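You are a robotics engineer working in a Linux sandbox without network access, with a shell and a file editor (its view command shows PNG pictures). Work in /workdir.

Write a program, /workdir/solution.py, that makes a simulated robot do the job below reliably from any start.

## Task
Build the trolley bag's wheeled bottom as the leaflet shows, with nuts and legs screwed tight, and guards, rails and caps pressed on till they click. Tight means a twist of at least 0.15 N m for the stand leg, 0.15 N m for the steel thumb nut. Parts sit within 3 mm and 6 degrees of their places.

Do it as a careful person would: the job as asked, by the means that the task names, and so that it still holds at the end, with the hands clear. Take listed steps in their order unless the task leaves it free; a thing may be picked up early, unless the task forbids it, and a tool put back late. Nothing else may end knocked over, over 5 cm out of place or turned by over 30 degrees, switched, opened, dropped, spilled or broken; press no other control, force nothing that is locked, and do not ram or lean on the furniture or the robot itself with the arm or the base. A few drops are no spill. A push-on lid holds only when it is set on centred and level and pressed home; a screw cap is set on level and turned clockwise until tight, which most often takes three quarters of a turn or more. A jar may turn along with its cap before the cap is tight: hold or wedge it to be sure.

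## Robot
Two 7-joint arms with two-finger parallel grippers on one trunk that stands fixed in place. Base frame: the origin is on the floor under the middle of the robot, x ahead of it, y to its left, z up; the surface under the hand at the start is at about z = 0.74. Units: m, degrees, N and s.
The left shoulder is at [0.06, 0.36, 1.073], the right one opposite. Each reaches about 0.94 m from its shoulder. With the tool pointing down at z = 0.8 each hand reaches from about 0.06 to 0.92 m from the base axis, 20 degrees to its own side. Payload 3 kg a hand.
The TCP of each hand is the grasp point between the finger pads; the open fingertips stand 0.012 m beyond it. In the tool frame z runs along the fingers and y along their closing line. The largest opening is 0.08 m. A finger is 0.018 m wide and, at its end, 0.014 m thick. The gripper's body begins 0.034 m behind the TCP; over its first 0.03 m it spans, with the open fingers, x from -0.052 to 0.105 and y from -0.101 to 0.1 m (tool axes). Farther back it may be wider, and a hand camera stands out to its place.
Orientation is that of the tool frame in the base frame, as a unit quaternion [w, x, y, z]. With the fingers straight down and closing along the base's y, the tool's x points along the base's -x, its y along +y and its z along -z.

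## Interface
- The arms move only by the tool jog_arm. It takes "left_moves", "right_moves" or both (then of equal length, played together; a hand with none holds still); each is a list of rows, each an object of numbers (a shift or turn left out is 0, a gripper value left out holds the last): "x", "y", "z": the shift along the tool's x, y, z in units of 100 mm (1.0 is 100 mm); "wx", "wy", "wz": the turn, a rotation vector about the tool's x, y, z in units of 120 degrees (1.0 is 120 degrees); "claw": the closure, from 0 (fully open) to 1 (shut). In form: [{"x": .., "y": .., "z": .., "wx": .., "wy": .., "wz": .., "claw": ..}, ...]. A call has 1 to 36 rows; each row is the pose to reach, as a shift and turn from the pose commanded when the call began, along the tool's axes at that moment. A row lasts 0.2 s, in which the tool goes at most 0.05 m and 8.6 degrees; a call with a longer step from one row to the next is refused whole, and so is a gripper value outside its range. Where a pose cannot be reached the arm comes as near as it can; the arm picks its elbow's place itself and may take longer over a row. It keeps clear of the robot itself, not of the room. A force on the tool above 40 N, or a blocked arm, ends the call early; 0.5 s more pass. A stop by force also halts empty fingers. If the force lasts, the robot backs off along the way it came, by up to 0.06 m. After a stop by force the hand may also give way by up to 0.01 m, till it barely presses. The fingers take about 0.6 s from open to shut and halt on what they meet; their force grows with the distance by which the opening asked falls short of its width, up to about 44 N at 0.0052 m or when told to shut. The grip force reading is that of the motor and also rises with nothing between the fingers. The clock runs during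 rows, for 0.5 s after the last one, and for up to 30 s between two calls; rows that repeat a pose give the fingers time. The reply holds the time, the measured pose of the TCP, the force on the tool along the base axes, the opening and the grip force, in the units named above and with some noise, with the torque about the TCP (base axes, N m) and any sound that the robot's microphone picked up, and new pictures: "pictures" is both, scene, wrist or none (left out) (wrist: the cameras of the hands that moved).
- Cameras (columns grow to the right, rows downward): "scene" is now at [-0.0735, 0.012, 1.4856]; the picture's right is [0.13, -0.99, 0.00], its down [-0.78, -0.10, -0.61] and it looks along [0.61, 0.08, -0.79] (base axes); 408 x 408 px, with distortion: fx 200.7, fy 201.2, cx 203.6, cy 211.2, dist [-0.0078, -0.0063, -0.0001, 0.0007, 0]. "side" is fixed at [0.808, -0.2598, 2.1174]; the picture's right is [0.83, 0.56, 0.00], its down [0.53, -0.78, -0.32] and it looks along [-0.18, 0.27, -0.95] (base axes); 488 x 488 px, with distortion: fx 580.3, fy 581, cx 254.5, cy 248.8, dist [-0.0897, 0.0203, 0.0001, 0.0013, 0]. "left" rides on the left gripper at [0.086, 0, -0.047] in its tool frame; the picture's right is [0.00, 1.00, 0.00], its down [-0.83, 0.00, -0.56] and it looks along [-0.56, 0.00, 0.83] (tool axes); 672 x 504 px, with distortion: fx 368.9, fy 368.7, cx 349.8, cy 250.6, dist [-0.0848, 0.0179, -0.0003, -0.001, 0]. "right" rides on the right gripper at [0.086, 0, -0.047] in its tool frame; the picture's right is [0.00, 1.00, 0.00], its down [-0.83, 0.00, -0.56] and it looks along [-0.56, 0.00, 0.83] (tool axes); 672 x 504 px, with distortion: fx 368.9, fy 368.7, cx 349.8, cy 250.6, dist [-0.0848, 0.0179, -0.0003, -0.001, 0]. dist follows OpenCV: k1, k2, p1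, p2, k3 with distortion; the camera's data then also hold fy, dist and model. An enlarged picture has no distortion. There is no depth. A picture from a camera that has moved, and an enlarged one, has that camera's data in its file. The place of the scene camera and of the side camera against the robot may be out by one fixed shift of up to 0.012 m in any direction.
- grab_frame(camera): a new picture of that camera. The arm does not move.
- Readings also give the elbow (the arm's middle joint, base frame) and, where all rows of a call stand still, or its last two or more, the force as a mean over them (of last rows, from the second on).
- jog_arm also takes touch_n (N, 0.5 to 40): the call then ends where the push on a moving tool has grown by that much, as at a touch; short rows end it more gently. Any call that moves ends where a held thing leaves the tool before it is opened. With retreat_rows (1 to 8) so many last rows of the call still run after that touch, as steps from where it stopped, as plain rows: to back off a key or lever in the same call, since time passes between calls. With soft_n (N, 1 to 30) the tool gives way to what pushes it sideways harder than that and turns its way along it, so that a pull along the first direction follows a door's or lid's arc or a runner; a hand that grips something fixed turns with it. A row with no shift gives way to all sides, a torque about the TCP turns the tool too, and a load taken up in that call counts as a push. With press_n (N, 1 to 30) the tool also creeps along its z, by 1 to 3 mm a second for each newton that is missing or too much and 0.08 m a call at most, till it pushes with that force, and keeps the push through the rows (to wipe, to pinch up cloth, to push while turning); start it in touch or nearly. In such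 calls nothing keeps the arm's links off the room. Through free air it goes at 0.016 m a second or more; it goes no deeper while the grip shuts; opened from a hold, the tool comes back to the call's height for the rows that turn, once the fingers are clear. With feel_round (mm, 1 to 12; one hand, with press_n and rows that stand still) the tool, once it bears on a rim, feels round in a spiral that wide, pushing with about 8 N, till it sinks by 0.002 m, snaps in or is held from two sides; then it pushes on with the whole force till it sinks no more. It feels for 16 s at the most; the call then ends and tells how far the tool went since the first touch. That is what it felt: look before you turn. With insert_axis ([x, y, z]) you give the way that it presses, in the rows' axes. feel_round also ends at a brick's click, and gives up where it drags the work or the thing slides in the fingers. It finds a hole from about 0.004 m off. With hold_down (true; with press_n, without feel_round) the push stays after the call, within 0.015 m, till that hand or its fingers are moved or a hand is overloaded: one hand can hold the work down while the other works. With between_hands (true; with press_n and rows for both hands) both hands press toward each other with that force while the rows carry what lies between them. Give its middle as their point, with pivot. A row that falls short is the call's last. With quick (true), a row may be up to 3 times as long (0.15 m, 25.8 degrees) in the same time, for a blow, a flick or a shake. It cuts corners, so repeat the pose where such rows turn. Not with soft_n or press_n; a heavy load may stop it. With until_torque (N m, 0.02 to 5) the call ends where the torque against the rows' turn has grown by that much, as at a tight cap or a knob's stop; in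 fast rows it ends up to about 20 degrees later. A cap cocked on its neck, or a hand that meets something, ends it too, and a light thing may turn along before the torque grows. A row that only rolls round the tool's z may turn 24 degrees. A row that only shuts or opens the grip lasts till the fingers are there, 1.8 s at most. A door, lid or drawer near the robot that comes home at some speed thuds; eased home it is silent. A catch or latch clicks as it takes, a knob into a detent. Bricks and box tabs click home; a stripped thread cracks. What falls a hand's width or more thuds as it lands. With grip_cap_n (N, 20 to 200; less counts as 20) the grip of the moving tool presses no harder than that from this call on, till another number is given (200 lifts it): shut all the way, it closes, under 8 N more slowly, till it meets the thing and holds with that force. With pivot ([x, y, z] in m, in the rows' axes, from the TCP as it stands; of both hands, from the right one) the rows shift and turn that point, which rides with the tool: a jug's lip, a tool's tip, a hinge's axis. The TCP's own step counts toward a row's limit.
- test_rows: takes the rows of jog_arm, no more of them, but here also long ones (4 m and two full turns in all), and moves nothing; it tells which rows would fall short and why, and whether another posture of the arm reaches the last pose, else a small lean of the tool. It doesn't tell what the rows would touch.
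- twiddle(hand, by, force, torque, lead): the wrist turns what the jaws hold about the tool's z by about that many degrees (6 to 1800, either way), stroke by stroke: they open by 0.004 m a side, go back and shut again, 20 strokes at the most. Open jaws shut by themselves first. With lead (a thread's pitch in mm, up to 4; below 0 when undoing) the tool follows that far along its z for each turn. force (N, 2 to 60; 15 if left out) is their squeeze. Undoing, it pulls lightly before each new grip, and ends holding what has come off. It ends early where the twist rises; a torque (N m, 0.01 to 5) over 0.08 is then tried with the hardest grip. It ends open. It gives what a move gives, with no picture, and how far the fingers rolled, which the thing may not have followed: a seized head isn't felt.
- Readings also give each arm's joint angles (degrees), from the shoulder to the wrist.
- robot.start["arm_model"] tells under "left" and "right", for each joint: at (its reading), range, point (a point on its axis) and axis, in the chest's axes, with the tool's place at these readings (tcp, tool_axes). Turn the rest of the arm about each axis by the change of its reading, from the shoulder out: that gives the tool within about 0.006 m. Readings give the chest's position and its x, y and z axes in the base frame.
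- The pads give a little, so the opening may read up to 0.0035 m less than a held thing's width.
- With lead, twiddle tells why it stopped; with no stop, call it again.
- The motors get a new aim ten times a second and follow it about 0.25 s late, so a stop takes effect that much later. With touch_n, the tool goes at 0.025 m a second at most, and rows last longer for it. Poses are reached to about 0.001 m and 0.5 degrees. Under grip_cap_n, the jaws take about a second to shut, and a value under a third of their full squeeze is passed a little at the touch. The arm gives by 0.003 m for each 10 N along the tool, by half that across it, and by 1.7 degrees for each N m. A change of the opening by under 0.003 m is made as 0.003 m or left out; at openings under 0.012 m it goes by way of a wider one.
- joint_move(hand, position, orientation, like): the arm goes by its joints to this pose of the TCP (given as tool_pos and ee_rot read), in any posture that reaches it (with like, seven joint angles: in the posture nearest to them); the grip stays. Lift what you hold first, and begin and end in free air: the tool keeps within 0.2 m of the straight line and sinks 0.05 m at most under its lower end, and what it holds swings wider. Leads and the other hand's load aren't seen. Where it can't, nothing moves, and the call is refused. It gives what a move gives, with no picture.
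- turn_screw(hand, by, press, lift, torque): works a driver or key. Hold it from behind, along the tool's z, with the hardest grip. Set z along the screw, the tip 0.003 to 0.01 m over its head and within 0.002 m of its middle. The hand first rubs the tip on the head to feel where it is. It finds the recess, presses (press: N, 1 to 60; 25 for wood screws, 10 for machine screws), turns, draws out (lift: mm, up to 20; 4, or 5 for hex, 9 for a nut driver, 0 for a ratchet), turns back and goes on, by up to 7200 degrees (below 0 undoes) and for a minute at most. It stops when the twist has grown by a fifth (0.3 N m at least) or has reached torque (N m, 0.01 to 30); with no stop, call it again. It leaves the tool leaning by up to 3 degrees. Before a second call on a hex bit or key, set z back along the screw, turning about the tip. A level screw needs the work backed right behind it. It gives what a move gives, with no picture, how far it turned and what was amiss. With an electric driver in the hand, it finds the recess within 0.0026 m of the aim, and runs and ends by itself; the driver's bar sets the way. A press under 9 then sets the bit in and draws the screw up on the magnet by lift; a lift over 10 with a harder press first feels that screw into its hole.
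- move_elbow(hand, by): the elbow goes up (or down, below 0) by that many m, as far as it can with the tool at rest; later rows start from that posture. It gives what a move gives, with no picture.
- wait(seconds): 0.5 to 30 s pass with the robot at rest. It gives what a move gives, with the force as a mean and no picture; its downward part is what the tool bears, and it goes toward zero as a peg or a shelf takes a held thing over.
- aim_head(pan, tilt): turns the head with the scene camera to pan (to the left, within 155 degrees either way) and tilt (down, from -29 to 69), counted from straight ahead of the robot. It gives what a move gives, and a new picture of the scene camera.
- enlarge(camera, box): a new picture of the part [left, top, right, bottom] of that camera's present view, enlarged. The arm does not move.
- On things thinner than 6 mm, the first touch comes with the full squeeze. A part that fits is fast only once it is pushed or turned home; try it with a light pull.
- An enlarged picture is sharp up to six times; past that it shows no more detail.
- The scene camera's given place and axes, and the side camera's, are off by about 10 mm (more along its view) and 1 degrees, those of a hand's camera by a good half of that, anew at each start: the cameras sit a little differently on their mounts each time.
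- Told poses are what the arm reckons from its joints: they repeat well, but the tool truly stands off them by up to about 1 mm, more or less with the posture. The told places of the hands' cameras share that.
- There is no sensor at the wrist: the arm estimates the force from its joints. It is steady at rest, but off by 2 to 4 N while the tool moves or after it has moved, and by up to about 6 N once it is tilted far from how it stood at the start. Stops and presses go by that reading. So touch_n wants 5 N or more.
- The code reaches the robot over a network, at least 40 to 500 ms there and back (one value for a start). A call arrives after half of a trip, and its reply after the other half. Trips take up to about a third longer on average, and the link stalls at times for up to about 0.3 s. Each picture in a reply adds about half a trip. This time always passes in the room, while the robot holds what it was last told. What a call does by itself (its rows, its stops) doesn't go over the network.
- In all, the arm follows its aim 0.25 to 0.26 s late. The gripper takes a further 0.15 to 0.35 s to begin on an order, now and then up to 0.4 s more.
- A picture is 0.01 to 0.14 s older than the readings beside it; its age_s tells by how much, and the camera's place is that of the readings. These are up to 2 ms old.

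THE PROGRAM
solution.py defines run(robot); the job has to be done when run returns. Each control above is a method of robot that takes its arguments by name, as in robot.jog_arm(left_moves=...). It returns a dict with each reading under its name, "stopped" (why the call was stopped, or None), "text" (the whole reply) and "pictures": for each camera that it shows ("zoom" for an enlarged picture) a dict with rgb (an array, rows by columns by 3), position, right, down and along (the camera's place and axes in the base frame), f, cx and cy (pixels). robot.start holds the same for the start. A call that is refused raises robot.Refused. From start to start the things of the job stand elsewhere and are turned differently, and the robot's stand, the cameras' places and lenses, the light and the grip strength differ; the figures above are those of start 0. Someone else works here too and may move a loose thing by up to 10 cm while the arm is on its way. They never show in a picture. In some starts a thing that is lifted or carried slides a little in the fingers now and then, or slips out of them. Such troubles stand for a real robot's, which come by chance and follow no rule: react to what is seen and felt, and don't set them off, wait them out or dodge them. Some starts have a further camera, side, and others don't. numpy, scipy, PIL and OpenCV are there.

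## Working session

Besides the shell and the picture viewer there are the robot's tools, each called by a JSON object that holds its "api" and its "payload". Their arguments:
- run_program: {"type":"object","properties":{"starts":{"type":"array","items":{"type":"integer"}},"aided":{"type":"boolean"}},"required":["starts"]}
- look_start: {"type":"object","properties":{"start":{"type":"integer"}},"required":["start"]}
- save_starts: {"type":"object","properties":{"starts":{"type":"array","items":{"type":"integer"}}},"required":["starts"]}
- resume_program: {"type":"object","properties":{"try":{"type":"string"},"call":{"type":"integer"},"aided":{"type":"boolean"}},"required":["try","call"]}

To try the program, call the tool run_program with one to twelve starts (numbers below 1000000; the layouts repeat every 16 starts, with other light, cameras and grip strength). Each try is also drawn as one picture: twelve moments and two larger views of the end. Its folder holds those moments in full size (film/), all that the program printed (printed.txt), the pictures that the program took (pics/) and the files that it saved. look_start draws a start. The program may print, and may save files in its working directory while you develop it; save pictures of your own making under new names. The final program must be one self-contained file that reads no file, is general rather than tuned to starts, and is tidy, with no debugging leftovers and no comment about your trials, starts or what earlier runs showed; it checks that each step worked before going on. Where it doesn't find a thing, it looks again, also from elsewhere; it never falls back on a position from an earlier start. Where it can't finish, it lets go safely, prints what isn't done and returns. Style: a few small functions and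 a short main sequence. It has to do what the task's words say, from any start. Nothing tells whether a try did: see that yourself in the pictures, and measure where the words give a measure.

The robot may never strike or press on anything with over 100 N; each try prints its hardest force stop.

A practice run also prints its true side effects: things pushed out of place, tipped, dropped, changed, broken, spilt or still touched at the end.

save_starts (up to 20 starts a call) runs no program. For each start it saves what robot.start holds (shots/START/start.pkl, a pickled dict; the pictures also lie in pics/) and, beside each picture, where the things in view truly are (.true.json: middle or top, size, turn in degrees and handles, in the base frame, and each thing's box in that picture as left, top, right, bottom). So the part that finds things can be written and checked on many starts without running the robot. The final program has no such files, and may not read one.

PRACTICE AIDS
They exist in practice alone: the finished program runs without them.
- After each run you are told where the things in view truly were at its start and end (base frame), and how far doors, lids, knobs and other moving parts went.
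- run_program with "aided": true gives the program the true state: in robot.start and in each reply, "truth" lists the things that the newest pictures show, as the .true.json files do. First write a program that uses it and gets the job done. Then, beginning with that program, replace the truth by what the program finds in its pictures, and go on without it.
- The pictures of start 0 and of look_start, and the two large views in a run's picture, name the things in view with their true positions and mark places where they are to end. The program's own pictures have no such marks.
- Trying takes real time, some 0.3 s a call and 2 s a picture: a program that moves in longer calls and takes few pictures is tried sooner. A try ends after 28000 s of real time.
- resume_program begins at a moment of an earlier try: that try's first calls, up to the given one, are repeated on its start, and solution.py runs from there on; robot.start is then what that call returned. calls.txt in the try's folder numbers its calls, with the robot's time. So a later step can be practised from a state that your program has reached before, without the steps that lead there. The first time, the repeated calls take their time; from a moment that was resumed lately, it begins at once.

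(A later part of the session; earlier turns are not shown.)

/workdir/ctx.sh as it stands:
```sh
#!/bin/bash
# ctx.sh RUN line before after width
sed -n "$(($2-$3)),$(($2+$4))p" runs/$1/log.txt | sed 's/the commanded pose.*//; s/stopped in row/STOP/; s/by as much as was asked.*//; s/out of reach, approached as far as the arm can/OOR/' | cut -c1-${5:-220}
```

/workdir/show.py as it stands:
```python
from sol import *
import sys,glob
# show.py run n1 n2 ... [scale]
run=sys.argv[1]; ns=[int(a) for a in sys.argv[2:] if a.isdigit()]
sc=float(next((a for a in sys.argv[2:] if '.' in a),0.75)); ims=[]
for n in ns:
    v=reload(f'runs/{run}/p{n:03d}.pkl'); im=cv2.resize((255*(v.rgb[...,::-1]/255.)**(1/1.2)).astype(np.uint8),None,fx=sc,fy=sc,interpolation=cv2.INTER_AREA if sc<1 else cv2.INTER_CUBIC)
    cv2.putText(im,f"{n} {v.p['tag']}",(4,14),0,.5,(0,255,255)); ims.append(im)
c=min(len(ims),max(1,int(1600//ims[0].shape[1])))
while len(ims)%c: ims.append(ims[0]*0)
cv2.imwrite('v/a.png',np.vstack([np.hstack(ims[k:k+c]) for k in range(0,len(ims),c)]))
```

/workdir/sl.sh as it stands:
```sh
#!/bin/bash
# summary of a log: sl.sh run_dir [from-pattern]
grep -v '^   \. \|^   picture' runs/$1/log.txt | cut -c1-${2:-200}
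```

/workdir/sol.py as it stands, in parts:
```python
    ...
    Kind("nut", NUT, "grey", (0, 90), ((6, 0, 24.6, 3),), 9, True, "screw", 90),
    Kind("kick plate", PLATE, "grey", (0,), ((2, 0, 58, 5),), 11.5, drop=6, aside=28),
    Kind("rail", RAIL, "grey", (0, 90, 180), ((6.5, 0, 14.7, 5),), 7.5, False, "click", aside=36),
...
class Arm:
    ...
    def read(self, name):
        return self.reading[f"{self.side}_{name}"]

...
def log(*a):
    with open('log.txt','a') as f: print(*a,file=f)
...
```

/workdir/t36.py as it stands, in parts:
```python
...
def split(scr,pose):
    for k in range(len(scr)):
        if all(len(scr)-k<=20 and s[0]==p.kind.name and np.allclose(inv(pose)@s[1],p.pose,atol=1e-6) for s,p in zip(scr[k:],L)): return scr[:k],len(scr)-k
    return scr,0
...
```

```bash
cd /workdir && ./ctx.sh 024_start34 1447 50 0 200; ./sl.sh 024_start34 | grep -A75 "STATE 14" | tail -50
```

```text
plan right False [138.   8.   0.] [43. 10.  0.] [-137.  -27.  -14.] 90 0 0
   . 2069.0 l 11  [360.2 560.9 999.2] [20.   0.2 -0.5] [1.8, -1.1, -1.0] -0.11 0.0798 J -56 -30 22 158 15 52 -26 E 1.39
   . 2073.9 r 20  [487.2 216.6 890.6] [53.4  3.3 -0.2] [0.3, 0.0, 0.7] 0.17 0.0335 J 41 44 17 81 -14 60 7 E 1.24
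   . 2075.8 r 1  [487.5 216.3 890.8] [53.4  3.2 -0.2] [0.1, -0.2, 0.7] 0.21 0.0799 J 41 44 17 81 -14 60 8 E 1.25
   picture 209 inspect leg
   . 2080.5 r 14  [487.  218.6 813.3] [138.6   7.9   0.1] [1.1, 0.2, 0.4] 0.07 0.0799 J 36 53 25 81 -34 55 -65 E 1.2
   picture 210 over leg
measure leg [489.3 215.9 761.7] 93.3 93.3 [0.77, 0.71] [360, 133]
   . 2082.7 r 1  [486.1 218.7 815.1] [138.4   7.9   0.1] [1.5, 0.4, 0.8] 0.17 0.0333 J 36 53 25 81 -34 55 -65 E 1.2
   . 2083.8 r 1  [486.6 219.2 789.1] [138.    6.8  -0.3] [0.4, 1.2, -0.8] -0.01 0.0333 J 36 55 24 81 -35 52 -64 E 1.19
   . 2084.9 r 1  [487.1 217.8 789.1] [138.    6.8  -0.3] [0.6, 0.3, -0.4] 0.06 0.0333 J 36 55 24 81 -35 52 -64 E 1.19
   . 2086.1 r 1  [485.7 218.9 788.8] [138.    6.8  -0.3] [0.2, -0.6, -0.3] 0.11 0.0333 J 36 55 24 81 -35 52 -64 E 1.19
   . 2087.2 r 1  [486.8 218.7 789. ] [138.    6.8  -0.3] [0.5, -0.9, 0.4] 0.0 0.0333 J 36 55 24 81 -35 52 -64 E 1.19
   . 2089.4 r 7 {'touch_n': 9} [486.5 219.  764.5] [137.9   6.5   0.2] [-0.3, 0.0, 0.8] 0.19 0.0333 J 37 58 24 79 -35 51 -64 E 1.17
   . 2090.7 r 1  [486.5 218.8 764.5] [137.9   6.5   0.2] [-0.2, -0.2, 0.6] 0.18 0.0265 J 37 58 24 79 -35 51 -64 E 1.17
taken -0.1 [ 0.3  0.4 -0.3  0.2  0.3 -0.2]
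   . 2092.0 r 1  [486.6 218.4 784.3] [138.    6.8   0.2] [1.7, 1.3, 0.1] 0.11 0.0265 J 37 56 24 80 -34 52 -64 E 1.19
   . 2096.8 r 18  [398.2  12.1 787.7] [43.5  9.8  0.3] [0.4, 1.1, 1.4] 0.19 0.0265 J 31 28 16 129 -11 35 12 E 1.32
   picture 211 hover leg
held leg [-0.  -0.  -0.8 -0.   0.7 -0. ] 0.52
base [ 1.1 -1.4  0.7 -0.   0.  -1.4] [   0.66 1581.27]
   . 2099.2 r 1  [398.2  14.2 767. ] [41.6  9.2 -0.2] [0.6, 0.2, 0.3] 0.13 0.0265 J 32 30 14 128 -13 32 15 E 1.31
   . 2102.0 r 11 {'touch_n': 7} [398.3  13.7 755.6] [41.6  9.2 -0.2] [0.3, -1.1, 0.6] 0.09 0.0264 J 33 32 14 128 -13 31 15 E 1.3 STOP 10 (right hand): the force on the tool changed 
lowered [-0.2 -0.2  0.2]
   . 2103.8 r 1  [398.4  13.8 755.6] [41.6  9.2 -0.2] [0.3, -1.1, 1.1] 0.09 0.0334 J 33 32 14 128 -13 31 15 E 1.3
   . 2104.9 r 1  [398.9  13.6 789.9] [41.5  8.9 -0.2] [1.7, 0.4, -0.4] 0.01 0.0334 J 32 27 15 129 -11 34 14 E 1.32
   . 2110.2 r 17  [ 358.2 -560.2 1000.6] [-20.    0.2   0.2] [1.2, 0.7, 1.2] 0.16 0.0334 J -17 -30 -17 158 -11 51 -6 E 1.39
   . 2114.4 l 16  [425.2 -19.8 874.4] [-46.2  22.2   0.1] [1.9, 1.2, 0.2] 0.02 0.0798 J -2 37 53 113 -29 71 21 E 1.29
   picture 212 inspect leg
   . 2120.6 l 16  [ 359.9  559.7 1002.2] [19.8  0.  -0.2] [1.1, -1.8, -0.7] -0.09 0.0798 J -57 -31 24 158 15 52 -26 E 1.38
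   . 2125.2 l 15  [392.4  16.6 855.4] [-46.3  -7.5   0.1] [-0.5, 1.4, 0.7] -0.04 0.0798 J -10 17 51 145 -38 20 27 E 1.36
   picture 213 inspect leg
measure leg [396.3  10.6 753.7] 92.4 92.4 [0.63, 0.63] [229, 89]
cost 19.8 direct inf start 0.2 finish 1.9 167
plan right False [ 43. -32.   0.] [102.  60.   0.] [-150. -100.  -28.] 0 1.2 0
   . 2132.9 l 15  [358.2 560.4 999. ] [20.1 -0.3 -0.2] [0.4, -0.5, -0.7] -0.08 0.0798 J -56 -30 22 158 15 51 -25 E 1.38
   . 2137.0 r 16  [415.7  31.1 879.9] [47.6 15.2 -0.2] [0.0, 0.8, 0.6] 0.21 0.0334 J 29 21 20 120 -8 56 6 E 1.34
   . 2138.6 r 1  [415.8  31.  880.3] [47.5 15.1 -0.1] [0.3, 0.8, 0.4] 0.18 0.08 J 29 21 20 120 -8 56 6 E 1.34
   picture 214 inspect leg
   . 2142.2 r 9  [386.7   0.8 809. ] [ 43.7 -32.4   0.3] [0.3, -0.5, -1.0] 0.07 0.08 J 75 30 -29 152 -17 -32 27 E 1.31
   picture 215 over leg
measure leg [396.4  10.5 754.1] 93.3 93.3 [0.6, 0.47] [228, 16]
   . 2144.5 r 1  [385.9   1.  808.7] [ 43.4 -32.3   0.2] [-0.5, -0.9, -0.8] 0.11 0.0332 J 75 30 -29 152 -17 -32 27 E 1.31
   . 2145.9 r 1  [386.9   1.2 799.9] [ 43.7 -32.7  -0.3] [-0.5, 0.8, -0.4] 0.05 0.0332 J 60 29 -11 152 0 -33 9 E 1.31 right hand OOR: row 1 (row 1: joint 6 at its end (1 is at the shoulder); short by 
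   . 2147.0 r 1  [387.    1.5 797.7] [ 42.9 -32.4   0.1] [0.3, 0.6, 0.1] 0.05 0.0332 J 60 29 -11 152 0 -33 10 E 1.31 right hand OOR: row 1 (row 1: joint 6 at its end (1 is at the shoulder); short by 0
   . 2148.1 r 1  [387.1   2.9 795.9] [ 42.9 -32.4   0.1] [0.0, -0.2, -0.3] 0.24 0.0332 J 60 29 -10 152 0 -33 10 E 1.31 right hand OOR: row 1 (row 1: joint 6 at its end (1 is at the shoulder); short by
   . 2149.2 r 1  [386.9   2.7 794.8] [ 42.9 -32.4   0.1] [0.4, 0.7, -1.4] 0.13 0.0332 J 63 30 -14 152 -3 -33 13 E 1.31 right hand OOR: row 1 (row 1: joint 6 at its end (1 is at the shoulder); short by
   . 2150.5 r 9 {'touch_n': 9} [388.    2.6 792.8] [ 42.7 -32.   -0.4] [0.5, 0.6, -1.5] 0.13 0.0332 J 64 30 -14 151 -2 -32 13 E 1.31 right hand OOR: row 2 (row 2: joint 6 at its end (1 is at the shoul
   . 2151.6 r 1  [388.1   2.5 792.7] [ 42.7 -32.   -0.4] [0.4, 0.6, -1.5] 0.13 0.0332 J 64 30 -14 151 -2 -32 13 E 1.31
   . 2152.8 r 1  [387.4   2.5 827.8] [ 42.6 -32.   -0.3] [0.8, 0.7, -1.0] 0.0 0.0332 J 65 23 -16 154 -1 -28 11 E 1.33
TROUBLE the fingers do not get down to the part
base [ 0.1 -0.3  0.5 -0.2 -0.2  0.1] [   0.59 5316.55]
gap leg [-0.4  0.   1.6] [ 0.4 -0.   0.1] [  0.65 588.23]
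taken -0.9 [-0.1 -0.4 -0.5  0.5  0.1 -0.1]
base [-0.1 -0.5  0.7 -0.2 -0.2 -0. ] [   0.57 5297.27]
gap leg [-0.3  0.1  1.2] [0.5 0.1 0. ] [  0.65 585.38]
taken -1.1 [-0.8  0.2 -0.2 -0.   0.4  0.3]
base [ 0.1 -1.3  0.5 -0.2 -0.1  0.3] [   0.59 5276.96]
gap leg [-0.3  0.3  0.6] [0.8 0.  0. ] [  0.65 501.75]
taken -1.3 [-0.2  0.2 -0.   0.1 -0.1 -0.3]
base [-0.2  0.2  0.3 -0.1 -0.  -0. ] [   0.55 5134.49]
base [-0.   0.   0.6 -0.  -0.1  0.1] [   0.54 4367.29]
base [ 0.3  0.   0.5  0.  -0.3  0.1] [   0.59 4026.62]
base [ 0.3 -0.3  0.4  0.  -0.3 -0. ] [   0.6  3780.09]
base [ 0.3  0.   0.1  0.2 -0.2  0.1] [   0.58 3698.99]
base [-0.5  0.1  0.2  0.3 -0.2  0. ] [   0.6  3577.71]
loose leg 0 0 0 -0.3 -8/54 -11/54 -5/54 -7/54 -6/54 0/54 -4/54 -4/54 -8/54 2/54 -7/54 -14/54 -4/54 -3/54 -9/54 -10/54 -4/54 -9/54 -1/54 -12/54 -18/54 2/54 -5/54 0/54 4/54
base [ 0.2 -0.1  0.   0.3 -0.1 -0.1] [   0.66 5112.26]
gap leg [0.2 0.4 0.2] [ 0.  -0.6  0. ] [  0.65 503.42]
taken -1.1 [-0.1  0.2 -0.2  0.4 -0.1  0.1]
base [-2.5 -1.2  0.4 -0.  -0.4 -1.3] [   0.65 4535.77]
gap leg [-0.5  0.1  0.5] [ 0.4 -0.4  0.1] [  0.64 502.  ]
taken -1.1 [ 0.2 -0.8  0.3  0.1  0.  -0.2]
base [-0.6  0.7  0.3  0.  -0.  -0. ] [   0.55 5120.59]
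base [ 0.4 -0.2  0.2 -0.  -0.  -0.1] [   0.54 4794.  ]
base [ 0.5 -0.3  0.5 -0.1 -0.1 -0.2] [   0.54 4492.66]
base [-0.  -0.1  0.6 -0.1 -0.  -0.1] [   0.54 4416.29]
base [-0.1 -0.4  0.7 -0.1 -0.1 -0.2] [   0.56 4398.53]
base [ 0.1  0.2  0.8 -0.1 -0.2 -0.1] [   0.55 4283.03]
tight leg 1 0 0 0.7 27/55 33/55 36/54 46/54 30/53 51/53
base [ 0.2 -0.2  0.5 -0.1 -0.2 -0.1] [   0.6  4860.33]
gap leg [ 0.3 -0.3  0.1] [ 0.2 -0.8  0.1] [  0.58 504.99]
STATE 15 2046.7
measure leg [489.4 215.7 760.9] 92.1 92.1 [0.69, 0.79] [352, 109]
cost 30.4 direct inf start 0.7 finish 1.9 170
plan right False [138.   8.   0.] [43. 10.  0.] [-137.  -27.  -14.] 90 0 0
measure leg [489.3 215.9 761.7] 93.3 93.3 [0.77, 0.71] [360, 133]
taken -0.1 [ 0.3  0.4 -0.3  0.2  0.3 -0.2]
held leg [-0.  -0.  -0.8 -0.   0.7 -0. ] 0.52
base [ 1.1 -1.4  0.7 -0.   0.  -1.4] [   0.66 1581.27]
lowered [-0.2 -0.2  0.2]
measure leg [396.3  10.6 753.7] 92.4 92.4 [0.63, 0.63] [229, 89]
cost 19.8 direct inf start 0.2 finish 1.9 167
plan right False [ 43. -32.   0.] [102.  60.   0.] [-150. -100.  -28.] 0 1.2 0
measure leg [396.4  10.5 754.1] 93.3 93.3 [0.6, 0.47] [228, 16]
TROUBLE the fingers do not get down to the part
base [-1.8  1.3 -0.3  0.   0.   1.3] [   0.74 7465.5 ]
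base [ 0.2  0.3  0.1 -0.1 -0.2 -0.1] [   0.68 6799.77]
gap leg [ 0.1 -0.1  0.7] [ 0.   0.1 -0. ] [  0.13 387.56]
base [ 0.4 -0.2  0.5 -0.  -0.4 -0. ] [   0.72 5869.11]
gap leg [-0.  -0.  -0.9] [ 0.1 -0.1 -0. ] [  0.14 382.65]
```

```bash
cd /workdir && sed -n 1500,1780p runs/024_start35/log.txt | grep -v '^   \. ' | cut -c1-200
```

```text
taken -1.3 [ 0.1  0.2  0.4  0.1 -0.1 -0. ]
   picture 228 hover leg
held leg [ 1.   0.   0.4  0.  -0.4  0. ] 0.55
base [ 0.  -0.3  0.8 -0.  -0.  -0. ] [   0.57 5194.83]
lowered [ 0.3 -1.  -0.3]
   picture 229 inspect leg
   picture 230 inspect leg
measure leg [475.7 -79.4 768.5] 0.0 1.2 [0.54, 0.68] [236, 106]
cost 1.9 direct 1.9 start 0.0 finish 1.9 0
plan left True [-52.  -0.   0.] [29. -0.  0.] [ -76. -108.    9.] 0 0 150
   picture 231 inspect leg
   picture 232 over leg
measure leg [476.6 -78.5 767.2] 0.0 1.0 [0.48, 0.55] [201, 24]
taken -0.9 [ 0.3 -1.2 -0.6  0.  -0.   0.3]
   picture 233 hover leg
held leg [ 0.9  0.4  0.7 -1.1  4.2  0. ] 0.33
lowered [ 0.3 -0.7  4.9]
TROUBLE the leg has slipped in the fingers
   picture 234 base again
base [-0.3  0.7 -0.3 -0.1 -0.  -0. ] [   0.67 7073.96]
   picture 235 seat
   picture 236 seat
base [ 0.2  0.8 -0.4 -0.1 -0.2 -0.2] [   0.61 6539.1 ]
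gap leg [ 0.  -0.   0.2] [ 0.   0.1 -0. ] [  0.16 360.95]
base [ 0.5 -0.4 -0.1 -0.1  0.2  0.1] [   0.65 5813.2 ]
gap leg [0.  0.1 3.7] [-0.2  0.1  0. ] [  0.15 432.52]
stray leg [-18.2 -19.5  -1.9] 0.25
   picture 237 survey
   picture 238 survey
   picture 239 survey
   picture 240 survey
   picture 241 survey
   picture 242 survey
   picture 243 survey
   picture 244 survey
[('leg', 0.44, 1), ('wheel', 0.62, 2), ('wheel', 0.61, 3), ('guard', 0.83, 0), ('guard', 0.74, 0)]
   picture 245 inspect leg
   picture 246 inspect leg
measure leg [476.5 -78.5 767.5] 0.0 0.8 [0.5, 0.66] [219, 127]
cost 2.5 direct 2.5 start 0.1 finish 2.4 0
plan right True [29. -0.  0.] [104.  -0.   0.] [ -76. -108.    9.] 0 0 135
   picture 247 over leg
measure leg [476.2 -78.6 768. ] 0.0 1.1 [0.48, 0.65, 0.59] [368, 128]
taken -1.1 [ 0.2 -0.4  0.6  0.1  0.  -0. ]
   picture 248 hover leg
held leg [-0.4  0.2  0.4  0.1 -0.7  0. ] 0.62
base [-0.9  0.3  0.7 -0.2 -0.4 -0.2] [   0.51 5829.07]
lowered [0.5 0.5 9.7]
   picture 249 screw
base [ 0.6 -0.6  0.5  0.1  0.1  0.4] [   0.62 4172.5 ]
gap leg [-0.1  0.  -0.2] [-0.   0.1  0. ] [  0.2  465.91]
TROUBLE the leg is not on its thread
   picture 250 base again
base [-0.3 -0.1 -0.5 -0.1 -0.1 -0.1] [   0.66 6965.28]
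   picture 251 seat
   picture 252 seat
base [ 0.2  0.7 -0.3 -0.2 -0.2 -0.1] [   0.61 6724.19]
gap leg [-0.2  0.2  0.1] [ 0.   0.1 -0. ] [  0.17 356.57]
base [ 0.  -0.7 -0.2 -0.1  0.2  0.1] [   0.64 5889.46]
gap leg [-0.1 -0.1 -1.5] [ 0.  -0.1  0. ] [  0.22 352.82]
stray leg [44.1 -6.4  1.6] 0.24
   picture 253 survey
   picture 254 survey
   picture 255 survey
   picture 256 survey
   picture 257 survey
   picture 258 survey
   picture 259 survey
   picture 260 survey
   picture 261 survey
   picture 262 survey
[('leg', 0.46, 83), ('wheel', 0.73, 2), ('wheel', 0.72, 1), ('guard', 0.79, 0), ('guard', 0.75, 6)]
   picture 263 inspect leg
   picture 264 inspect leg
measure leg [ 789.1 -743.2  754. ] 77.8 77.8 [0.21, 0.21] [-75, -86]
TROUBLE the leg is not where it was seen
   picture 265 base again
base [-0.1  0.1 -0.3 -0.  -0.1  0.1] [   0.66 7140.94]
   picture 266 seat
   picture 267 seat
base [ 0.5  0.9 -0.4 -0.1 -0.2 -0.2] [   0.57 6226.2 ]
gap leg [ 0.  -0.1 -2.4] [ 0.1 -0.  -0. ] [  0.14 357.29]
base [ 0.1 -0.7 -0.1 -0.1  0.2  0.1] [   0.65 5720.57]
gap leg [-0.  -0.1 -2.1] [ 0.1 -0.1 -0. ] [  0.18 357.94]
stray leg [-16.5 -27.    9.7] 0.22
   picture 268 survey
   picture 269 survey
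   picture 270 survey
   picture 271 survey
   picture 272 survey
   picture 273 survey
   picture 274 survey
   picture 275 survey
   picture 276 survey
   picture 277 survey
[('leg', 0.46, 78), ('wheel', 0.64, 1), ('wheel', 0.58, 4), ('guard', 0.8, 0), ('guard', 0.78, 0)]
   picture 278 inspect leg
   picture 279 inspect leg
measure leg [ 787.3 -740.5  754.7] 75.0 75.0 [0.31, 0.31] [11, -11]
TROUBLE the leg is not where it was seen
   picture 280 base again
base [-0.6 -0.1 -0.5 -0.1 -0.   0.1] [   0.66 7013.42]
   picture 281 seat
   picture 282 seat
base [ 0.2  0.8 -0.4 -0.1 -0.1 -0.2] [   0.6  6534.94]
gap leg [-0.1  0.1  0.4] [0.  0.2 0. ] [  0.16 359.53]
base [ 0.3 -0.7 -0.2 -0.1  0.2  0.1] [   0.63 5780.89]
gap leg [-0.   0.   2.6] [-0.  0. -0.] [  0.15 431.21]
stray leg [ 39.  -10.7   5.2] 0.23
   picture 283 survey
   picture 284 survey
   picture 285 survey
   picture 286 survey
   picture 287 survey
   picture 288 survey
   picture 289 survey
   picture 290 survey
   picture 291 survey
   picture 292 survey
[('wheel', 0.72, 0), ('wheel', 0.7, 1), ('guard', 0.81, 0), ('guard', 0.67, 5)]
TROUBLE no leg is to be seen
   picture 293 base again
base [-0.7 -0.2 -0.7 -0.1 -0.   0. ] [   0.67 6959.76]
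   picture 294 seat
   picture 295 seat
base [ 0.5  0.7 -0.2 -0.1 -0.1 -0.1] [   0.6  6696.25]
gap leg [-0.2  0.1 -2. ] [ 0.4  0.3 -0. ] [  0.17 351.5 ]
base [-0.2 -0.5 -0.2 -0.1  0.2  0. ] [   0.63 5853.38]
gap leg [-0.1 -0.1 -1.2] [ 0.2 -0.1 -0. ] [  0.22 353.95]
stray leg [51.9 -2.9  0.6] 0.26
   picture 296 survey
   picture 297 survey
   picture 298 survey
   picture 299 survey
   picture 300 survey
   picture 301 survey
   picture 302 survey
   picture 303 survey
   picture 304 survey
   picture 305 survey
[('leg', 0.44, 82), ('wheel', 0.75, 3), ('wheel', 0.72, 4), ('guard', 0.79, 0), ('guard', 0.71, 6)]
   picture 306 inspect leg
   picture 307 inspect leg
measure leg [ 787.2 -741.1  755.9] 83.5 83.5 [0.25, 0.23] [-61, -81]
TROUBLE the leg is not where it was seen
GIVING UP
STATE 16 2599.1
   picture 308 inspect wheel
```

```bash
cd /workdir && python3 show.py 024_start35 231 232 233 247 248 249 250 251 252 0.75; ./ctx.sh 024_start35 1615 28 0 200
```

```text
cost 2.5 direct 2.5 start 0.1 finish 2.4 0
plan right True [29. -0.  0.] [104.  -0.   0.] [ -76. -108.    9.] 0 0 135
   . 2221.7 r 4  [476.7 -78.6 830.2] [29.   0.1 -0.2] [0.7, 0.2, 0.1] -0.11 0.0801 J 17 18 16 137 -12 26 14 E 1.35
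   picture 247 over leg
measure leg [476.2 -78.6 768. ] 0.0 1.1 [0.48, 0.65, 0.59] [368, 128]
   . 2223.6 r 1  [476.2 -78.6 829.8] [29.   0.1 -0.1] [0.8, 0.2, 0.1] -0.11 0.0337 J 17 18 16 137 -12 26 14 E 1.35
   . 2224.4 r 1  [476.6 -79.1 805.7] [35.2  0.1 -0.2] [1.1, 1.1, 1.9] -0.15 0.0337 J 17 22 15 137 -15 23 10 E 1.34
   . 2225.4 r 1  [476.3 -79.3 804.4] [35.  -0.  -0.3] [1.4, 0.6, 1.7] -0.14 0.0337 J 17 22 15 137 -15 23 10 E 1.34
   . 2226.2 r 1  [476.4 -78.  805.6] [35.  -0.  -0.3] [0.6, 0.8, 0.9] -0.07 0.0337 J 17 22 15 136 -15 23 10 E 1.34
   . 2228.3 r 7 {'touch_n': 9} [476.1 -78.1 781.6] [35.4 -0.   0.1] [1.5, 0.9, 0.1] -0.06 0.0337 J 18 26 13 136 -17 20 11 E 1.32
   . 2229.4 r 1  [476.3 -78.2 780.2] [35.4 -0.   0.1] [1.1, 1.2, -0.2] -0.02 0.0255 J 18 26 13 136 -17 20 11 E 1.32
taken -1.1 [ 0.2 -0.4  0.6  0.1  0.  -0. ]
   . 2231.1 r 1  [476.  -77.5 800.7] [35.4 -0.   0.1] [-0.5, 0.7, -0.6] 0.0 0.0255 J 17 23 15 136 -15 22 10 E 1.33
   . 2234.5 r 12  [550.9 -86.1 847.3] [104.   -0.1  -0.3] [0.9, -0.1, 0.4] -0.03 0.0255 J 2 25 26 125 -20 34 -61 E 1.33
   picture 248 hover leg
held leg [-0.4  0.2  0.4  0.1 -0.7  0. ] 0.62
base [-0.9  0.3  0.7 -0.2 -0.4 -0.2] [   0.51 5829.07]
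   . 2238.6 r 1  [550.3 -87.1 829.1] [104.4   0.8   0.4] [1.6, 1.4, -0.5] 0.0 0.0255 J 3 27 25 124 -22 33 -60 E 1.32
   . 2239.4 r 1  [550.  -85.9 828.8] [104.5   0.8   0.4] [1.6, 1.1, -0.4] -0.05 0.0255 J 4 27 25 124 -22 33 -60 E 1.32
   . 2240.3 r 1  [550.  -85.9 828.7] [103.9   0.8   0.4] [1.8, 0.6, -0.2] -0.05 0.0255 J 4 27 25 124 -22 33 -60 E 1.32
   . 2242.1 r 11 {'touch_n': 7} [550.3 -85.9 826.5] [103.9   0.8   0.4] [1.7, 0.6, 0.8] -0.06 0.0255 J 4 28 25 124 -22 33 -60 E 1.32 STOP 5 (right hand): the force on the tool changed 
lowered [0.5 0.5 9.7]
   . 2244.3 r 8 {'until_torque': 0.35} [550.1 -85.9 826.6] [-31.7  -0.4  -0.2] [-0.8, -0.4, 2.2] -0.16 0.0255 J 30 25 -1 125 0 30 61 E 1.33
   . 2245.9 r 1  [549.8 -85.8 825.6] [-31.1  -0.4  -0.2] [0.0, -0.1, -0.1] -0.11 0.0334 J 30 25 0 125 -1 30 61 E 1.32
   . 2246.8 r 1  [550.  -86.3 860.5] [-31.1  -0.4  -0.2] [1.7, 0.9, -0.9] -0.06 0.0334 J 30 20 0 126 -1 34 61 E 1.34
   picture 249 screw
base [ 0.6 -0.6  0.5  0.1  0.1  0.4] [   0.62 4172.5 ]
gap leg [-0.1  0.  -0.2] [-0.   0.1  0. ] [  0.2  465.91]
TROUBLE the leg is not on its thread
```

View /workdir/v/a.png

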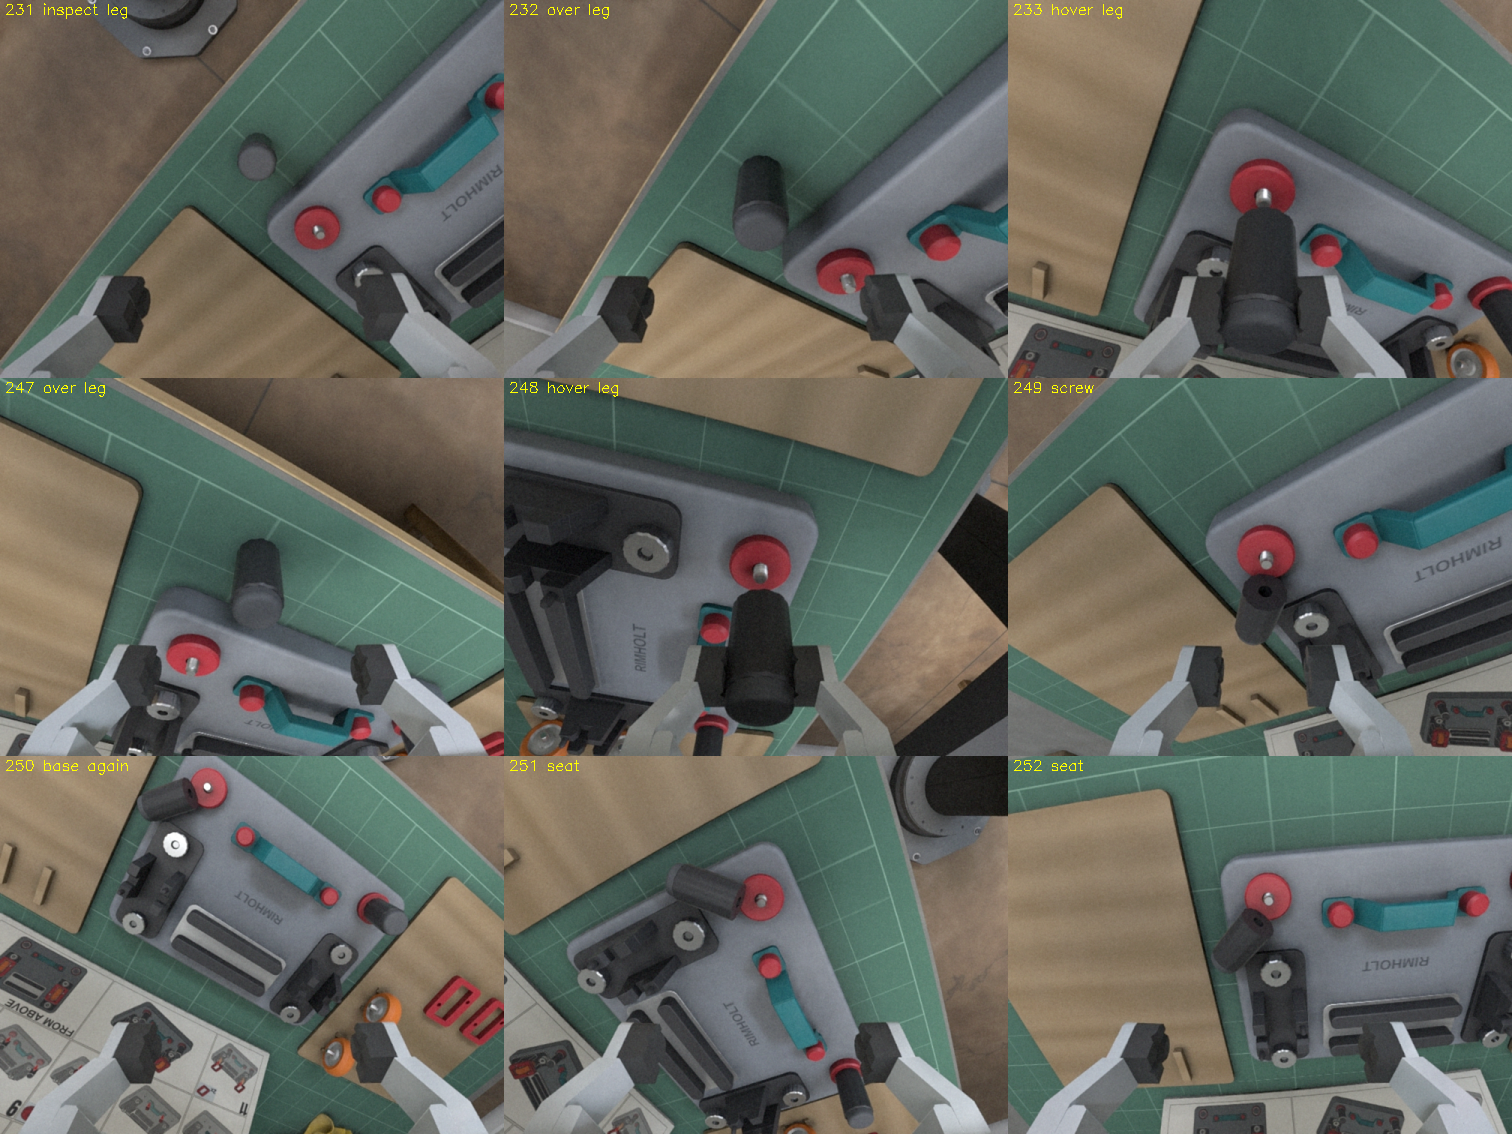

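```bash
cd /workdir && cat > t43.py <<'E'
import glob,re,sys
for f in sorted(glob.glob('runs/02[24]*/log.txt')):
    L=open(f).read().split('\n'); kind=None; final=None
    for i,l in enumerate(L):
        if l.startswith('plan'): final=l.split()[2]=='True'
        if l.startswith('held'): kind=l.split()[1]; held=l
        if l.startswith('lowered') and final and kind==sys.argv[1]:
            nxt=[x for x in L[i+1:i+14] if x.startswith(('gap','TROUBLE'))]
            fo=re.findall(r'\[[^\]]*,[^\]]*\]',L[i-1]); fb=re.findall(r'\[[^\]]*,[^\]]*\]',L[i-2]); fa=re.findall(r'\[[^\]]*,[^\]]*\]',L[i+1])
            print(f[5:16],l[8:].ljust(17),fb[-1].ljust(18),fo[-1].ljust(18),fa[-1].ljust(18) if fa else '', 'STOP' in L[i-1] or 'stopped' in L[i-1], held[-6:], nxt[0][:26] if nxt else '')
E
python3 t43.py leg
```

```text
022_start17 [ 0.4 -0.4  8.9]  [-1.8, -2.3, -1.0] [-0.9, -1.5, -0.5] [-2.6, -2.0, -0.4] True ] 0.61 gap leg [-0.1 -0.6 -1.9] [
022_start17 [ 0.2 -0.2  5.6]  [-1.4, -0.2, 0.2]  [-2.3, 0.0, 1.3]   [-0.6, -0.2, 1.9]  True ] 0.55 gap leg [0.1 0.6 4.2] [ 0.
022_start18 [ 0.3 -0.5  5.2]  [-0.5, 0.7, 0.2]   [-0.8, 1.0, 0.3]   [-0.6, 1.7, -0.4]  True ] 0.64 gap leg [-0.6  0.   5.1] [
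022_start18 [-0.4  0.8  5.5]  [-3.7, -0.5, 1.7]  [-3.5, -1.2, 4.3]  [-2.7, -0.5, 4.8]  True ] 0.66 gap leg [0.5 0.5 5.3] [-0.
022_start19 [0.1 0.1 4.8]     [-1.1, 0.5, 1.7]   [0.4, 1.0, 0.2]    [-2.1, 2.9, 4.3]   True ] 0.62 gap leg [-0.   0.4  4.6] [
022_start19 [-0.2  0.1  5.1]  [0.0, 0.6, 0.6]    [-1.8, 0.6, 0.5]   [1.6, 1.9, 0.1]    True ] 0.61 gap leg [-0.   0.6  4.6] [
022_start20 [0.3 0.3 8.1]     [1.5, 0.0, 0.1]    [-0.2, -0.9, -0.3] [1.2, 1.3, 0.4]    True ] 0.64 gap leg [-0.2  0.1  1.2] [
022_start20 [-0.3 -0.2 10.3]  [-1.0, 0.3, -1.0]  [0.7, -0.1, -0.2]  [1.0, -0.1, 1.7]   True ] 0.61 gap leg [-0.2  0.6  5.3] [
022_start20 [ 0.4 -0.6  0.4]  [1.2, -0.7, -1.8]  [-0.4, -1.5, -0.2] [-0.4, -1.6, 1.8]  True ] 0.61 TROUBLE the base has moved
022_start20 [-0.6 -0.2  7.8]  [0.7, -2.8, -2.5]  [0.0, -2.0, -1.3]  [0.3, -1.6, 1.7]   True ] 0.58 TROUBLE the base has moved
022_start20 [ 0.3 -0.8  2.7]  [1.8, -0.1, -4.3]  [1.6, -2.9, -0.5]  [1.6, -0.4, 0.8]   True ] 0.57 gap leg [-0.3  0.5  1. ] [
022_start21 [ 0.5 -0.4  4.8]  [-1.5, 0.4, 3.6]   [0.9, 0.5, 4.8]    [0.1, -1.8, 4.4]   True ] 0.63 gap leg [-0.5  0.2  4.7] [
022_start21 [-0.3 -0.6  5.1]  [-1.5, 0.9, -1.0]  [1.1, 0.6, 0.4]    [2.1, 2.0, 0.0]    True ] 0.58 gap leg [-0.   0.6  4.7] [
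022_start22 [ 0.  -0.2  5. ]  [-0.6, -0.6, -0.2] [-1.1, -0.4, 0.9]  [0.7, -0.5, 0.9]   True ] 0.66 gap leg [-0.   0.3  4.3] [
022_start22 [-0.8  0.8  5.2]  [-0.8, -0.3, -0.1] [0.2, 0.1, 1.2]    [-0.4, -1.2, -0.8] True ] 0.49 gap leg [-0.1  0.4  3.9] [
022_start23 [-0.4 -0.1  5.1]  [-0.5, 1.2, -1.3]  [0.3, 1.7, -1.2]   [-1.6, 1.4, 1.3]   True ] 0.62 gap leg [-0.   0.6  4.6] [
022_start23 [0.2 0.2 5.3]     [-1.5, 1.5, -0.8]  [-0.7, 0.4, -0.4]  [1.8, 0.1, -0.8]   True ] 0.56 gap leg [0.2 0.7 4.5] [ 0.
022_start26 [ 0.2 -0.7  5.1]  [-0.2, 0.4, 1.3]   [1.7, 0.4, 1.8]    [-0.2, 1.2, 1.5]   True ] 0.57 gap leg [-0.8  0.2  5.1] [
022_start26 [ 0.  -0.3  5.9]  [1.8, 0.2, 0.5]    [-0.7, 0.7, 0.2]   [0.8, 0.6, 0.6]    True ] 0.58 gap leg [-0.7  0.3  5.3] [
022_start27 [-0.1 -0.1  5.4]  [0.4, 0.0, 0.0]    [-0.2, -1.2, -0.7] [1.2, 2.1, -0.4]   True ] 0.58 gap leg [-0.5  1.3  4.4] [
022_start27 [-0.5  0.2 -0.5]  [0.2, -1.2, -1.9]  [-0.7, 0.0, 0.4]   [-0.3, -0.5, -0.2] True ] 0.68 TROUBLE the base has moved
022_start27 [ 0.3  0.4 -0.4]  [0.0, -1.3, -1.2]  [-0.7, 0.6, -0.6]  [-0.6, 0.6, -1.0]  True ] 0.73 TROUBLE the base has moved
022_start27 [-0.  -0.1  8.8]  [-0.4, -0.6, -0.6] [-1.1, -0.8, 0.8]  [-0.4, -2.7, 3.0]  True ] 0.61 gap leg [-0.  -0.   0.4] [
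022_start30 [-0.4 -0.3  5.8]  [-1.5, -0.5, -1.2] [-1.8, -0.2, -1.0] [-2.0, -0.2, -1.0] True ] 0.65 gap leg [0.2 0.7 5.2] [-0.
022_start30 [0.6 0.2 4.8]     [-2.0, 0.1, 0.0]   [-2.6, 0.5, -0.4]  [-2.6, -2.9, -1.3] True ] 0.63 gap leg [0.4 0.8 4.6] [ 0.
022_start31 [ 0.  -0.4  5.7]  [0.8, 1.0, -1.3]   [1.2, -0.7, -1.2]  [1.4, -1.5, -1.3]  True ] 0.61 gap leg [0.2 0.6 5. ] [-0.
022_start31 [-0.6  0.3  5.6]  [0.0, -1.2, -1.1]  [0.1, 0.1, -0.5]   [3.1, -0.1, -2.5]  True ] 0.62 gap leg [0.4 0.7 4.5] [ 0.
024_start32 [ 0.6 -0.7  5.9]  [0.1, -0.3, 0.5]   [-0.5, -1.3, 1.5]  [-0.8, 1.0, 0.3]   True ] 0.61 gap leg [-0.5  0.4  5.2] [
024_start32 [-0.6 -0.3  5.2]  [0.0, -1.1, -2.2]  [0.7, 0.3, -1.2]   [0.7, 2.7, 2.3]    True  ] 0.6 gap leg [0.4 0.3 5. ] [-0.
024_start33 [-0.7 -0.   4.4]  [0.1, -1.1, 0.6]   [0.9, -0.8, 0.7]   [1.1, -0.8, 0.4]   True ] 0.38 TROUBLE the leg has slippe
024_start33 [-0.7  0.1  5.2]  [-0.7, -3.8, -0.2] [0.6, -2.0, 1.0]   [-0.2, -3.4, 1.6]  True ] 0.56 gap leg [0.  0.1 4.7] [-0.
024_start33 [ 0.2 -0.2  6.3]  [-1.3, -0.4, 1.3]  [0.1, 0.0, 3.8]    [-0.5, -0.3, 4.5]  True ] 0.65 gap leg [0.4 0.4 4.7] [-0.
024_start34 [-0.3  0.1  5.4]  [2.7, -0.2, 1.3]   [1.8, -0.7, 0.2]   [2.2, 1.6, 2.0]    True ] 0.63 gap leg [0.2 0.6 4.8] [-0.
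024_start35 [ 0.2 -0.5  5.7]  [0.3, 1.2, -0.5]   [0.6, 1.2, 0.4]    [-0.1, 1.0, -1.7]  True ] 0.54 gap leg [-0.3  0.3  4.9] [
024_start35 [ 0.3 -0.7  4.9]  [-1.2, 0.4, -2.3]  [0.0, 1.4, -1.2]   [0.1, 1.3, -1.5]   True ] 0.33 TROUBLE the leg has slippe
024_start35 [0.5 0.5 9.7]     [1.8, 0.6, -0.2]   [1.7, 0.6, 0.8]    [-0.8, -0.4, 2.2]  True ] 0.62 gap leg [-0.1  0.  -0.2] [
024_start36 [-0.   0.3  5.1]  [4.2, -1.3, -0.8]  [3.0, -1.5, 0.0]   [3.1, -3.4, 2.1]   True ] 0.66 gap leg [0.5 1.  4.2] [ 0.
024_start36 [ 0.  -0.   4.9]  [3.5, -1.9, -1.1]  [3.7, -2.5, 0.4]   [5.7, 0.2, 0.2]    True ] 0.64 gap leg [0.5 0.1 4.2] [ 0.
024_start37 [-0.  -0.   4.6]  [-1.0, 1.5, -0.9]  [-1.1, 0.3, 0.5]   [-1.1, 1.9, 3.3]   True ] 0.61 gap leg [-0.8  0.1  5.3] [
024_start37 [-0.6  0.3  9.2]  [-0.4, 1.9, 4.0]   [-1.0, 1.1, 3.7]   [0.3, 0.4, 1.5]    True ] 0.67 gap leg [-0.4 -0.1  5.5] [
024_start38 [0.  1.1 5.2]     [-0.6, 1.9, -0.4]  [-0.5, 1.1, -0.9]  [0.6, 5.7, 0.9]    True ] 0.58 gap leg [0.2 0.5 5.2] [-0.
024_start38 [-0.3 -0.8  4.7]  [-1.8, 0.6, -2.6]  [-0.3, 1.7, -0.8]  [1.1, 1.5, -1.4]   True ] 0.54 gap leg [0.3 0.9 5. ] [-0.
024_start39 [0.1 0.4 5.1]     [0.7, -0.1, 0.3]   [0.6, -0.8, 0.4]   [1.6, 0.7, 4.5]    True ] 0.67 gap leg [0.  0.5 5.1] [-0.
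024_start39 [-0.7  0.8  4.9]  [1.5, 1.6, -0.1]   [1.8, 1.1, 1.3]    [0.7, -0.2, 3.2]   True ] 0.59 gap leg [0.1 0.8 5.1] [-0.
024_start40 [-0.2  0.4  4.5]  [-0.2, 0.6, -0.4]  [-0.5, 0.5, 0.5]   [-0.8, 1.0, 2.5]   True ] 0.52 gap leg [ 0.3 -0.   5. ] [
024_start40 [-0.7 -0.7  8.8]  [-0.3, 1.1, -0.9]  [-0.5, 1.2, 0.9]   [-1.5, -1.8, -1.7] True  ] 0.5 gap leg [0.4 0.8 4.9] [ 0.
024_start41 [ 0.2 -0.2  5.6]  [0.0, -1.1, 0.5]   [1.0, -1.6, 1.7]   [-1.6, -0.9, 4.1]  True ] 0.63 gap leg [-0.2  0.1  4.5] [
024_start41 [-0.7 -0.5  6.5]  [0.0, 1.9, -2.4]   [0.7, 2.0, -0.4]   [1.8, 1.5, 3.4]    True ] 0.57 gap leg [0.9 0.4 5.6] [ 0.
024_start42 [-0.   0.2  5.2]  [0.7, 0.7, 0.2]    [0.1, 0.4, 1.0]    [2.3, 1.3, 2.4]    True ] 0.61 gap leg [0.1 1.1 4.5] [ 0.
024_start42 [ 0.7 -0.2  4.7]  [-0.7, 0.0, 0.2]   [-1.2, 0.1, 0.5]   [-1.1, -0.6, 0.7]  True  ] 0.6 gap leg [-0.1  0.1  4.6] [
024_start43 [-0.8 -0.1  5.2]  [0.4, 2.0, -0.1]   [0.6, 1.6, 0.2]    [-1.0, 0.1, 2.1]   True ] 0.59 gap leg [-0.2  0.3  4.8] [
024_start43 [-0.3 -0.9  5.4]  [0.6, 0.5, -0.9]   [-0.3, 1.1, -0.1]  [1.4, -0.7, 2.6]   True ] 0.63 gap leg [-0.5  0.4  4.8] [
```

```bash
cd /workdir && python3 t43.py nut | awk '{print $1,$2,$3,$4,$5}' | tr -d '[]' | awk '{printf "%s ", $4} END {print ""}'; python3 t43.py nut | grep -oE "gap nut \[[^]]*\]|TROUBLE.*" | tr -d '[]' | awk '{printf "%s ", $5} END {print ""}'; for k in cradle "kick" rail handle cap collar wheel guard; do echo $k; python3 t43.py $k | tr -d '[]' | awk '{printf "%s ", $4} END {print ""}'; done; grep -h "^felt" runs/02[24]*/log.txt | tr '\n' ' '
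```

```text
7.6 7.2 7.2 7.3 7.1 7.8 6.8 6.7 7.7 7. 6.9 6.4 7.7 7.6 7.3 7.2 7.8 6.8 7.7 6.8 7.1 8.5 7.5 7.1 7. 6.9 7.3 6.3 7.2 5.8 7.6 6.9 7.1 7.1 6.8 7.4 7.6 7.3 7.6 5.9 6.8 7.3 7.9 7.1 7. 7.4 6.8 7.5 6. 7.5 7. 7.6 7.3 7.8 7.7 7.4 7.4 7.8 7.3 7.3 7.1 7.3 7.1 7.8 6.9 6.9 7.3 7.6 6.6 6.9 7.4 5.3 7. 6.9 7.4 8.2 7.1 7.4 7.8 7.5 6.7 6.9 7.1 7.3 7. 6.9 7.8 7. 6.7 7.1 7.2 7.5 
7.1 7.4 7.4 7.2 7.6 7.9 7.3 7. 7.4 7.5 7.2 7.4 7.4 7.3 7.6 7. 7.6 7.1 7.4 7.2 7.6 7. 7.6 7.3 7.3 7.6 7.8 7.1 7. 7.5 7.8 7.3 7.4 7.2 7.3 7.6 7.7 7.5 7.4 7. 7.4 7.4 8.1 7.4 6.6 7.7 7.5 7.8 7.4 7.3 7. 7.2 6.9 7.4 7.5 7.3 6.2 7.3 6.9 7.8 6.9 7.3 7.3 7.3 7. 7.8 7.4 7.5 7.2 7.5 7.3 7.6 7.3 7.5 7.2 7.5 7. 7.5 7.6 7.7 7.3 7.4 7. 7.4 7.2 7.3 7.3 7.1 7.1 7.4 7.7 7.6 
cradle
0.2 -0.3 0.3 0.7 -0.5 0.7 0.9 17.3 -0.2 0.1 -4.5 0.2 -0.7 1.2 0.4 -0.1 0.3 -0.3 0.8 0.6 0.3 0.3 0.6 0.7 -0. -2.1 1.3 0.6 -1.3 1.1 0.3 0.7 -1.2 0.3 0.7 -0. -0.4 -0.3 0.5 -1.3 0.4 0.1 -0.5 -0.2 0.7 -0. -0. 0.1 -0.1 0.7 
kick
5.3 4.1 4.1 3.7 3.5 -0.3 2.9 -0.3 3.2 3. 3.7 5.5 3.3 5.4 3.3 2.2 3.5 4. -0.4 8.3 3.1 -0.5 3.2 3.7 
rail
1.9 2.9 2.8 2.9 2.4 2.4 2. 2.1 2.1 4.2 2.9 2.2 3.8 3.3 3.2 3.5 0.8 7.4 2.2 2.4 2.5 2. 6.7 2.7 2.6 1.9 7.8 2.9 2.8 2.1 2.2 3.2 2.7 2.5 2.4 2.6 1.8 2.4 1.6 2.2 2.9 2.8 6.9 6.6 2.6 3.9 2.6 3. 2.7 1.8 3.7 3.1 2.2 2. 
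handle
0.2 10.3 1. 0.3 0.4 0.4 0.2 0.2 0.7 11.1 0.4 0.1 0.7 0.6 11.4 0.3 0.4 0.3 0.4 -0.2 0. 0.2 0.9 0.2 0.3 
cap
6.3 2.2 1.8 2.6 2.2 2.3 1.6 2.3 1.9 1.3 0.8 2.8 1.1 2.6 1.8 2.4 2.2 2. 1.7 2.3 2.6 2.3 2.9 3.4 2.6 2.4 2. 2.5 2.3 2.5 1.9 8.9 1.5 2.7 2.7 2.6 2.4 2.5 1.8 2.3 2.3 2.6 2.7 2.6 1.7 1. 2.1 2.5 
collar
1.2 2. 1. 0.8 0.8 0.5 0.6 1.6 0.2 0.7 0.1 -0.5 0.4 0.5 0.1 0.8 0.6 1.3 0.7 0.6 18.4 0.4 0.5 0.1 0.3 2.3 1.4 0.3 18.4 0.5 0.8 0.2 0.4 0.6 0.4 1. 0.9 0.7 0.7 0.4 0.5 0.7 0.7 0.8 0.5 1.2 0.4 
wheel
-0.7 6.9 -1.1 -1.1 -0.6 -1. 2.6 -1. -1.6 -0.7 -0.8 -0.7 -0.9 -1.3 -0.7 -0.8 -0.6 -0.7 -1.7 -0.6 -0.9 -1. -0.9 -0.5 -0.5 -0.7 -1. -0.3 -0.4 -0.7 -1.1 -0.9 -1.8 -0.9 -0.8 -0.3 -1. -0.7 -0.2 -0.7 2. -1.1 -0.2 -1. -0.6 -0.9 -0.5 
guard
1.4 1.7 1.2 1. 5.7 1.1 1.4 1.2 1.2 1. 6.1 1. 1.3 1. 1.1 1.3 1.4 1.2 1.1 1.1 5.6 4.9 0.6 5.7 1.2 1. 0.3 1.4 1.4 1.2 1.1 1.4 1.1 1.3 1.1 0.3 5.5 1.3 5.2 0.5 1.4 0.6 0.7 1.4 1.1 1.2 2. 0.9 
felt [-0.7  0.5  0.2] felt [ 1.5 -3.3  0.7] felt [2.7 1.3 3.3] felt [-0.2  3.7  3.5] felt [3.  2.9 3.3] felt [3.2 0.  2.8] felt [2.7 3.4 1. ] felt [3.3 1.9 2.9] felt [3.5 0.1 2.8] felt [ 1.6  3.  -0.6] felt [-0.9 -2.6  0.5] felt [-0.1 -0.1  2.7] felt [ 0.2 -1.5  1.9] felt [ 0.8 -4.1  1. ] felt [1.  3.5 0.8] felt [1.5 4.2 2.7] felt [ 3.   0.1 -0.4] felt [-1.1 -0.4  0.5] felt [ 0.  -2.1  0.9] felt [3.1 2.1 0.9] felt [0.1 0.9 2.1] felt [-0.2  1.9  1.8] felt [-0.1  3.2  3.3] felt [ 1.1 -4.2  2.8] felt [1.5 3.  3.2] felt [1.1 3.6 2.6] 
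```

```bash
cd /workdir && grep -h "^held" runs/02[24]*/log.txt | sed 's/kick plate/plate/' | tr -d '[]' | awk '$9<0.5 || sqrt($3*$3+$5*$5)>3 {print}' | sort | column -t
```

```text
bash: column: command not found
```

```bash
cd /workdir && grep "^held" runs/02[24]*/log.txt | sed 's/kick plate/plate/; s#runs/##; s#/log.txt:held##' | tr -d '[]' | awk '$9<0.48 || sqrt($3*$3+$5*$5)>3 {print}' | sort -k2,2; grep -c "^held" runs/02[24]*/log.txt | awk -F: '{s+=$2} END {print s}'
```

```text
024_start36 collar  1.3 -0.1  3.1 -0.4 -4.3 -0.  0.88
022_start20 cradle  2.6  0.1  0.2 -0.3 -0.7 -0.2 0.26
022_start31 guard -0.7  0.   5.1  0.   0.2  0.2 0.87
024_start39 guard  0.3 -0.   5.3 -0.  -0.4  0.1 0.87
022_start18 handle  1.8 -0.1  6.5  0.3 -3.9 -0.2 0.65
022_start30 handle -0.5 -0.1  3.6  0.  -0.  -0.1 0.74
024_start35 handle -0.6  0.2  3.8  0.1  0.4  0.1 0.73
024_start33 leg  0.6 -0.   2.2  0.2  0.5  0.  0.38
024_start33 leg -3.3  0.1  0.3 -0.1  0.1  0.1 0.5
024_start35 leg  0.9  0.4  0.7 -1.1  4.2  0.  0.33
024_start36 leg  1.9 -0.   2.4 -0.1  0.4 -0.  0.72
024_start36 leg -3.3  0.  -0.2  0.  -4.2 -0.  0.18
024_start40 leg -0.6 -0.2  8.2  0.1  1.6 -0.1 0.59
022_start18 nut 113.1   0.  -82.6   0.   -0.    0.  0.38
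022_start31 nut  2.8 -0.2 -2.  -0.4 -4.  -0.  0.72
022_start25 plate -1.1 -0.1  0.5  0.1  0.   0.2 0.41
022_start20 rail  0.  -0.1  4.3 -0.2  0.9 -0.1 0.75
022_start21 rail -0.5 -0.   3.   0.  -0.2  0.  0.64
022_start27 rail  0.2 -0.3  6.2 -0.8  0.6 -0.3 0.65
024_start36 rail  0.9  0.   3.2 -0.1 -0.  -0.  0.6
022_start17 wheel  0.2 -0.4  0.2 -0.4 -0.5 -0.  0.33
571
```

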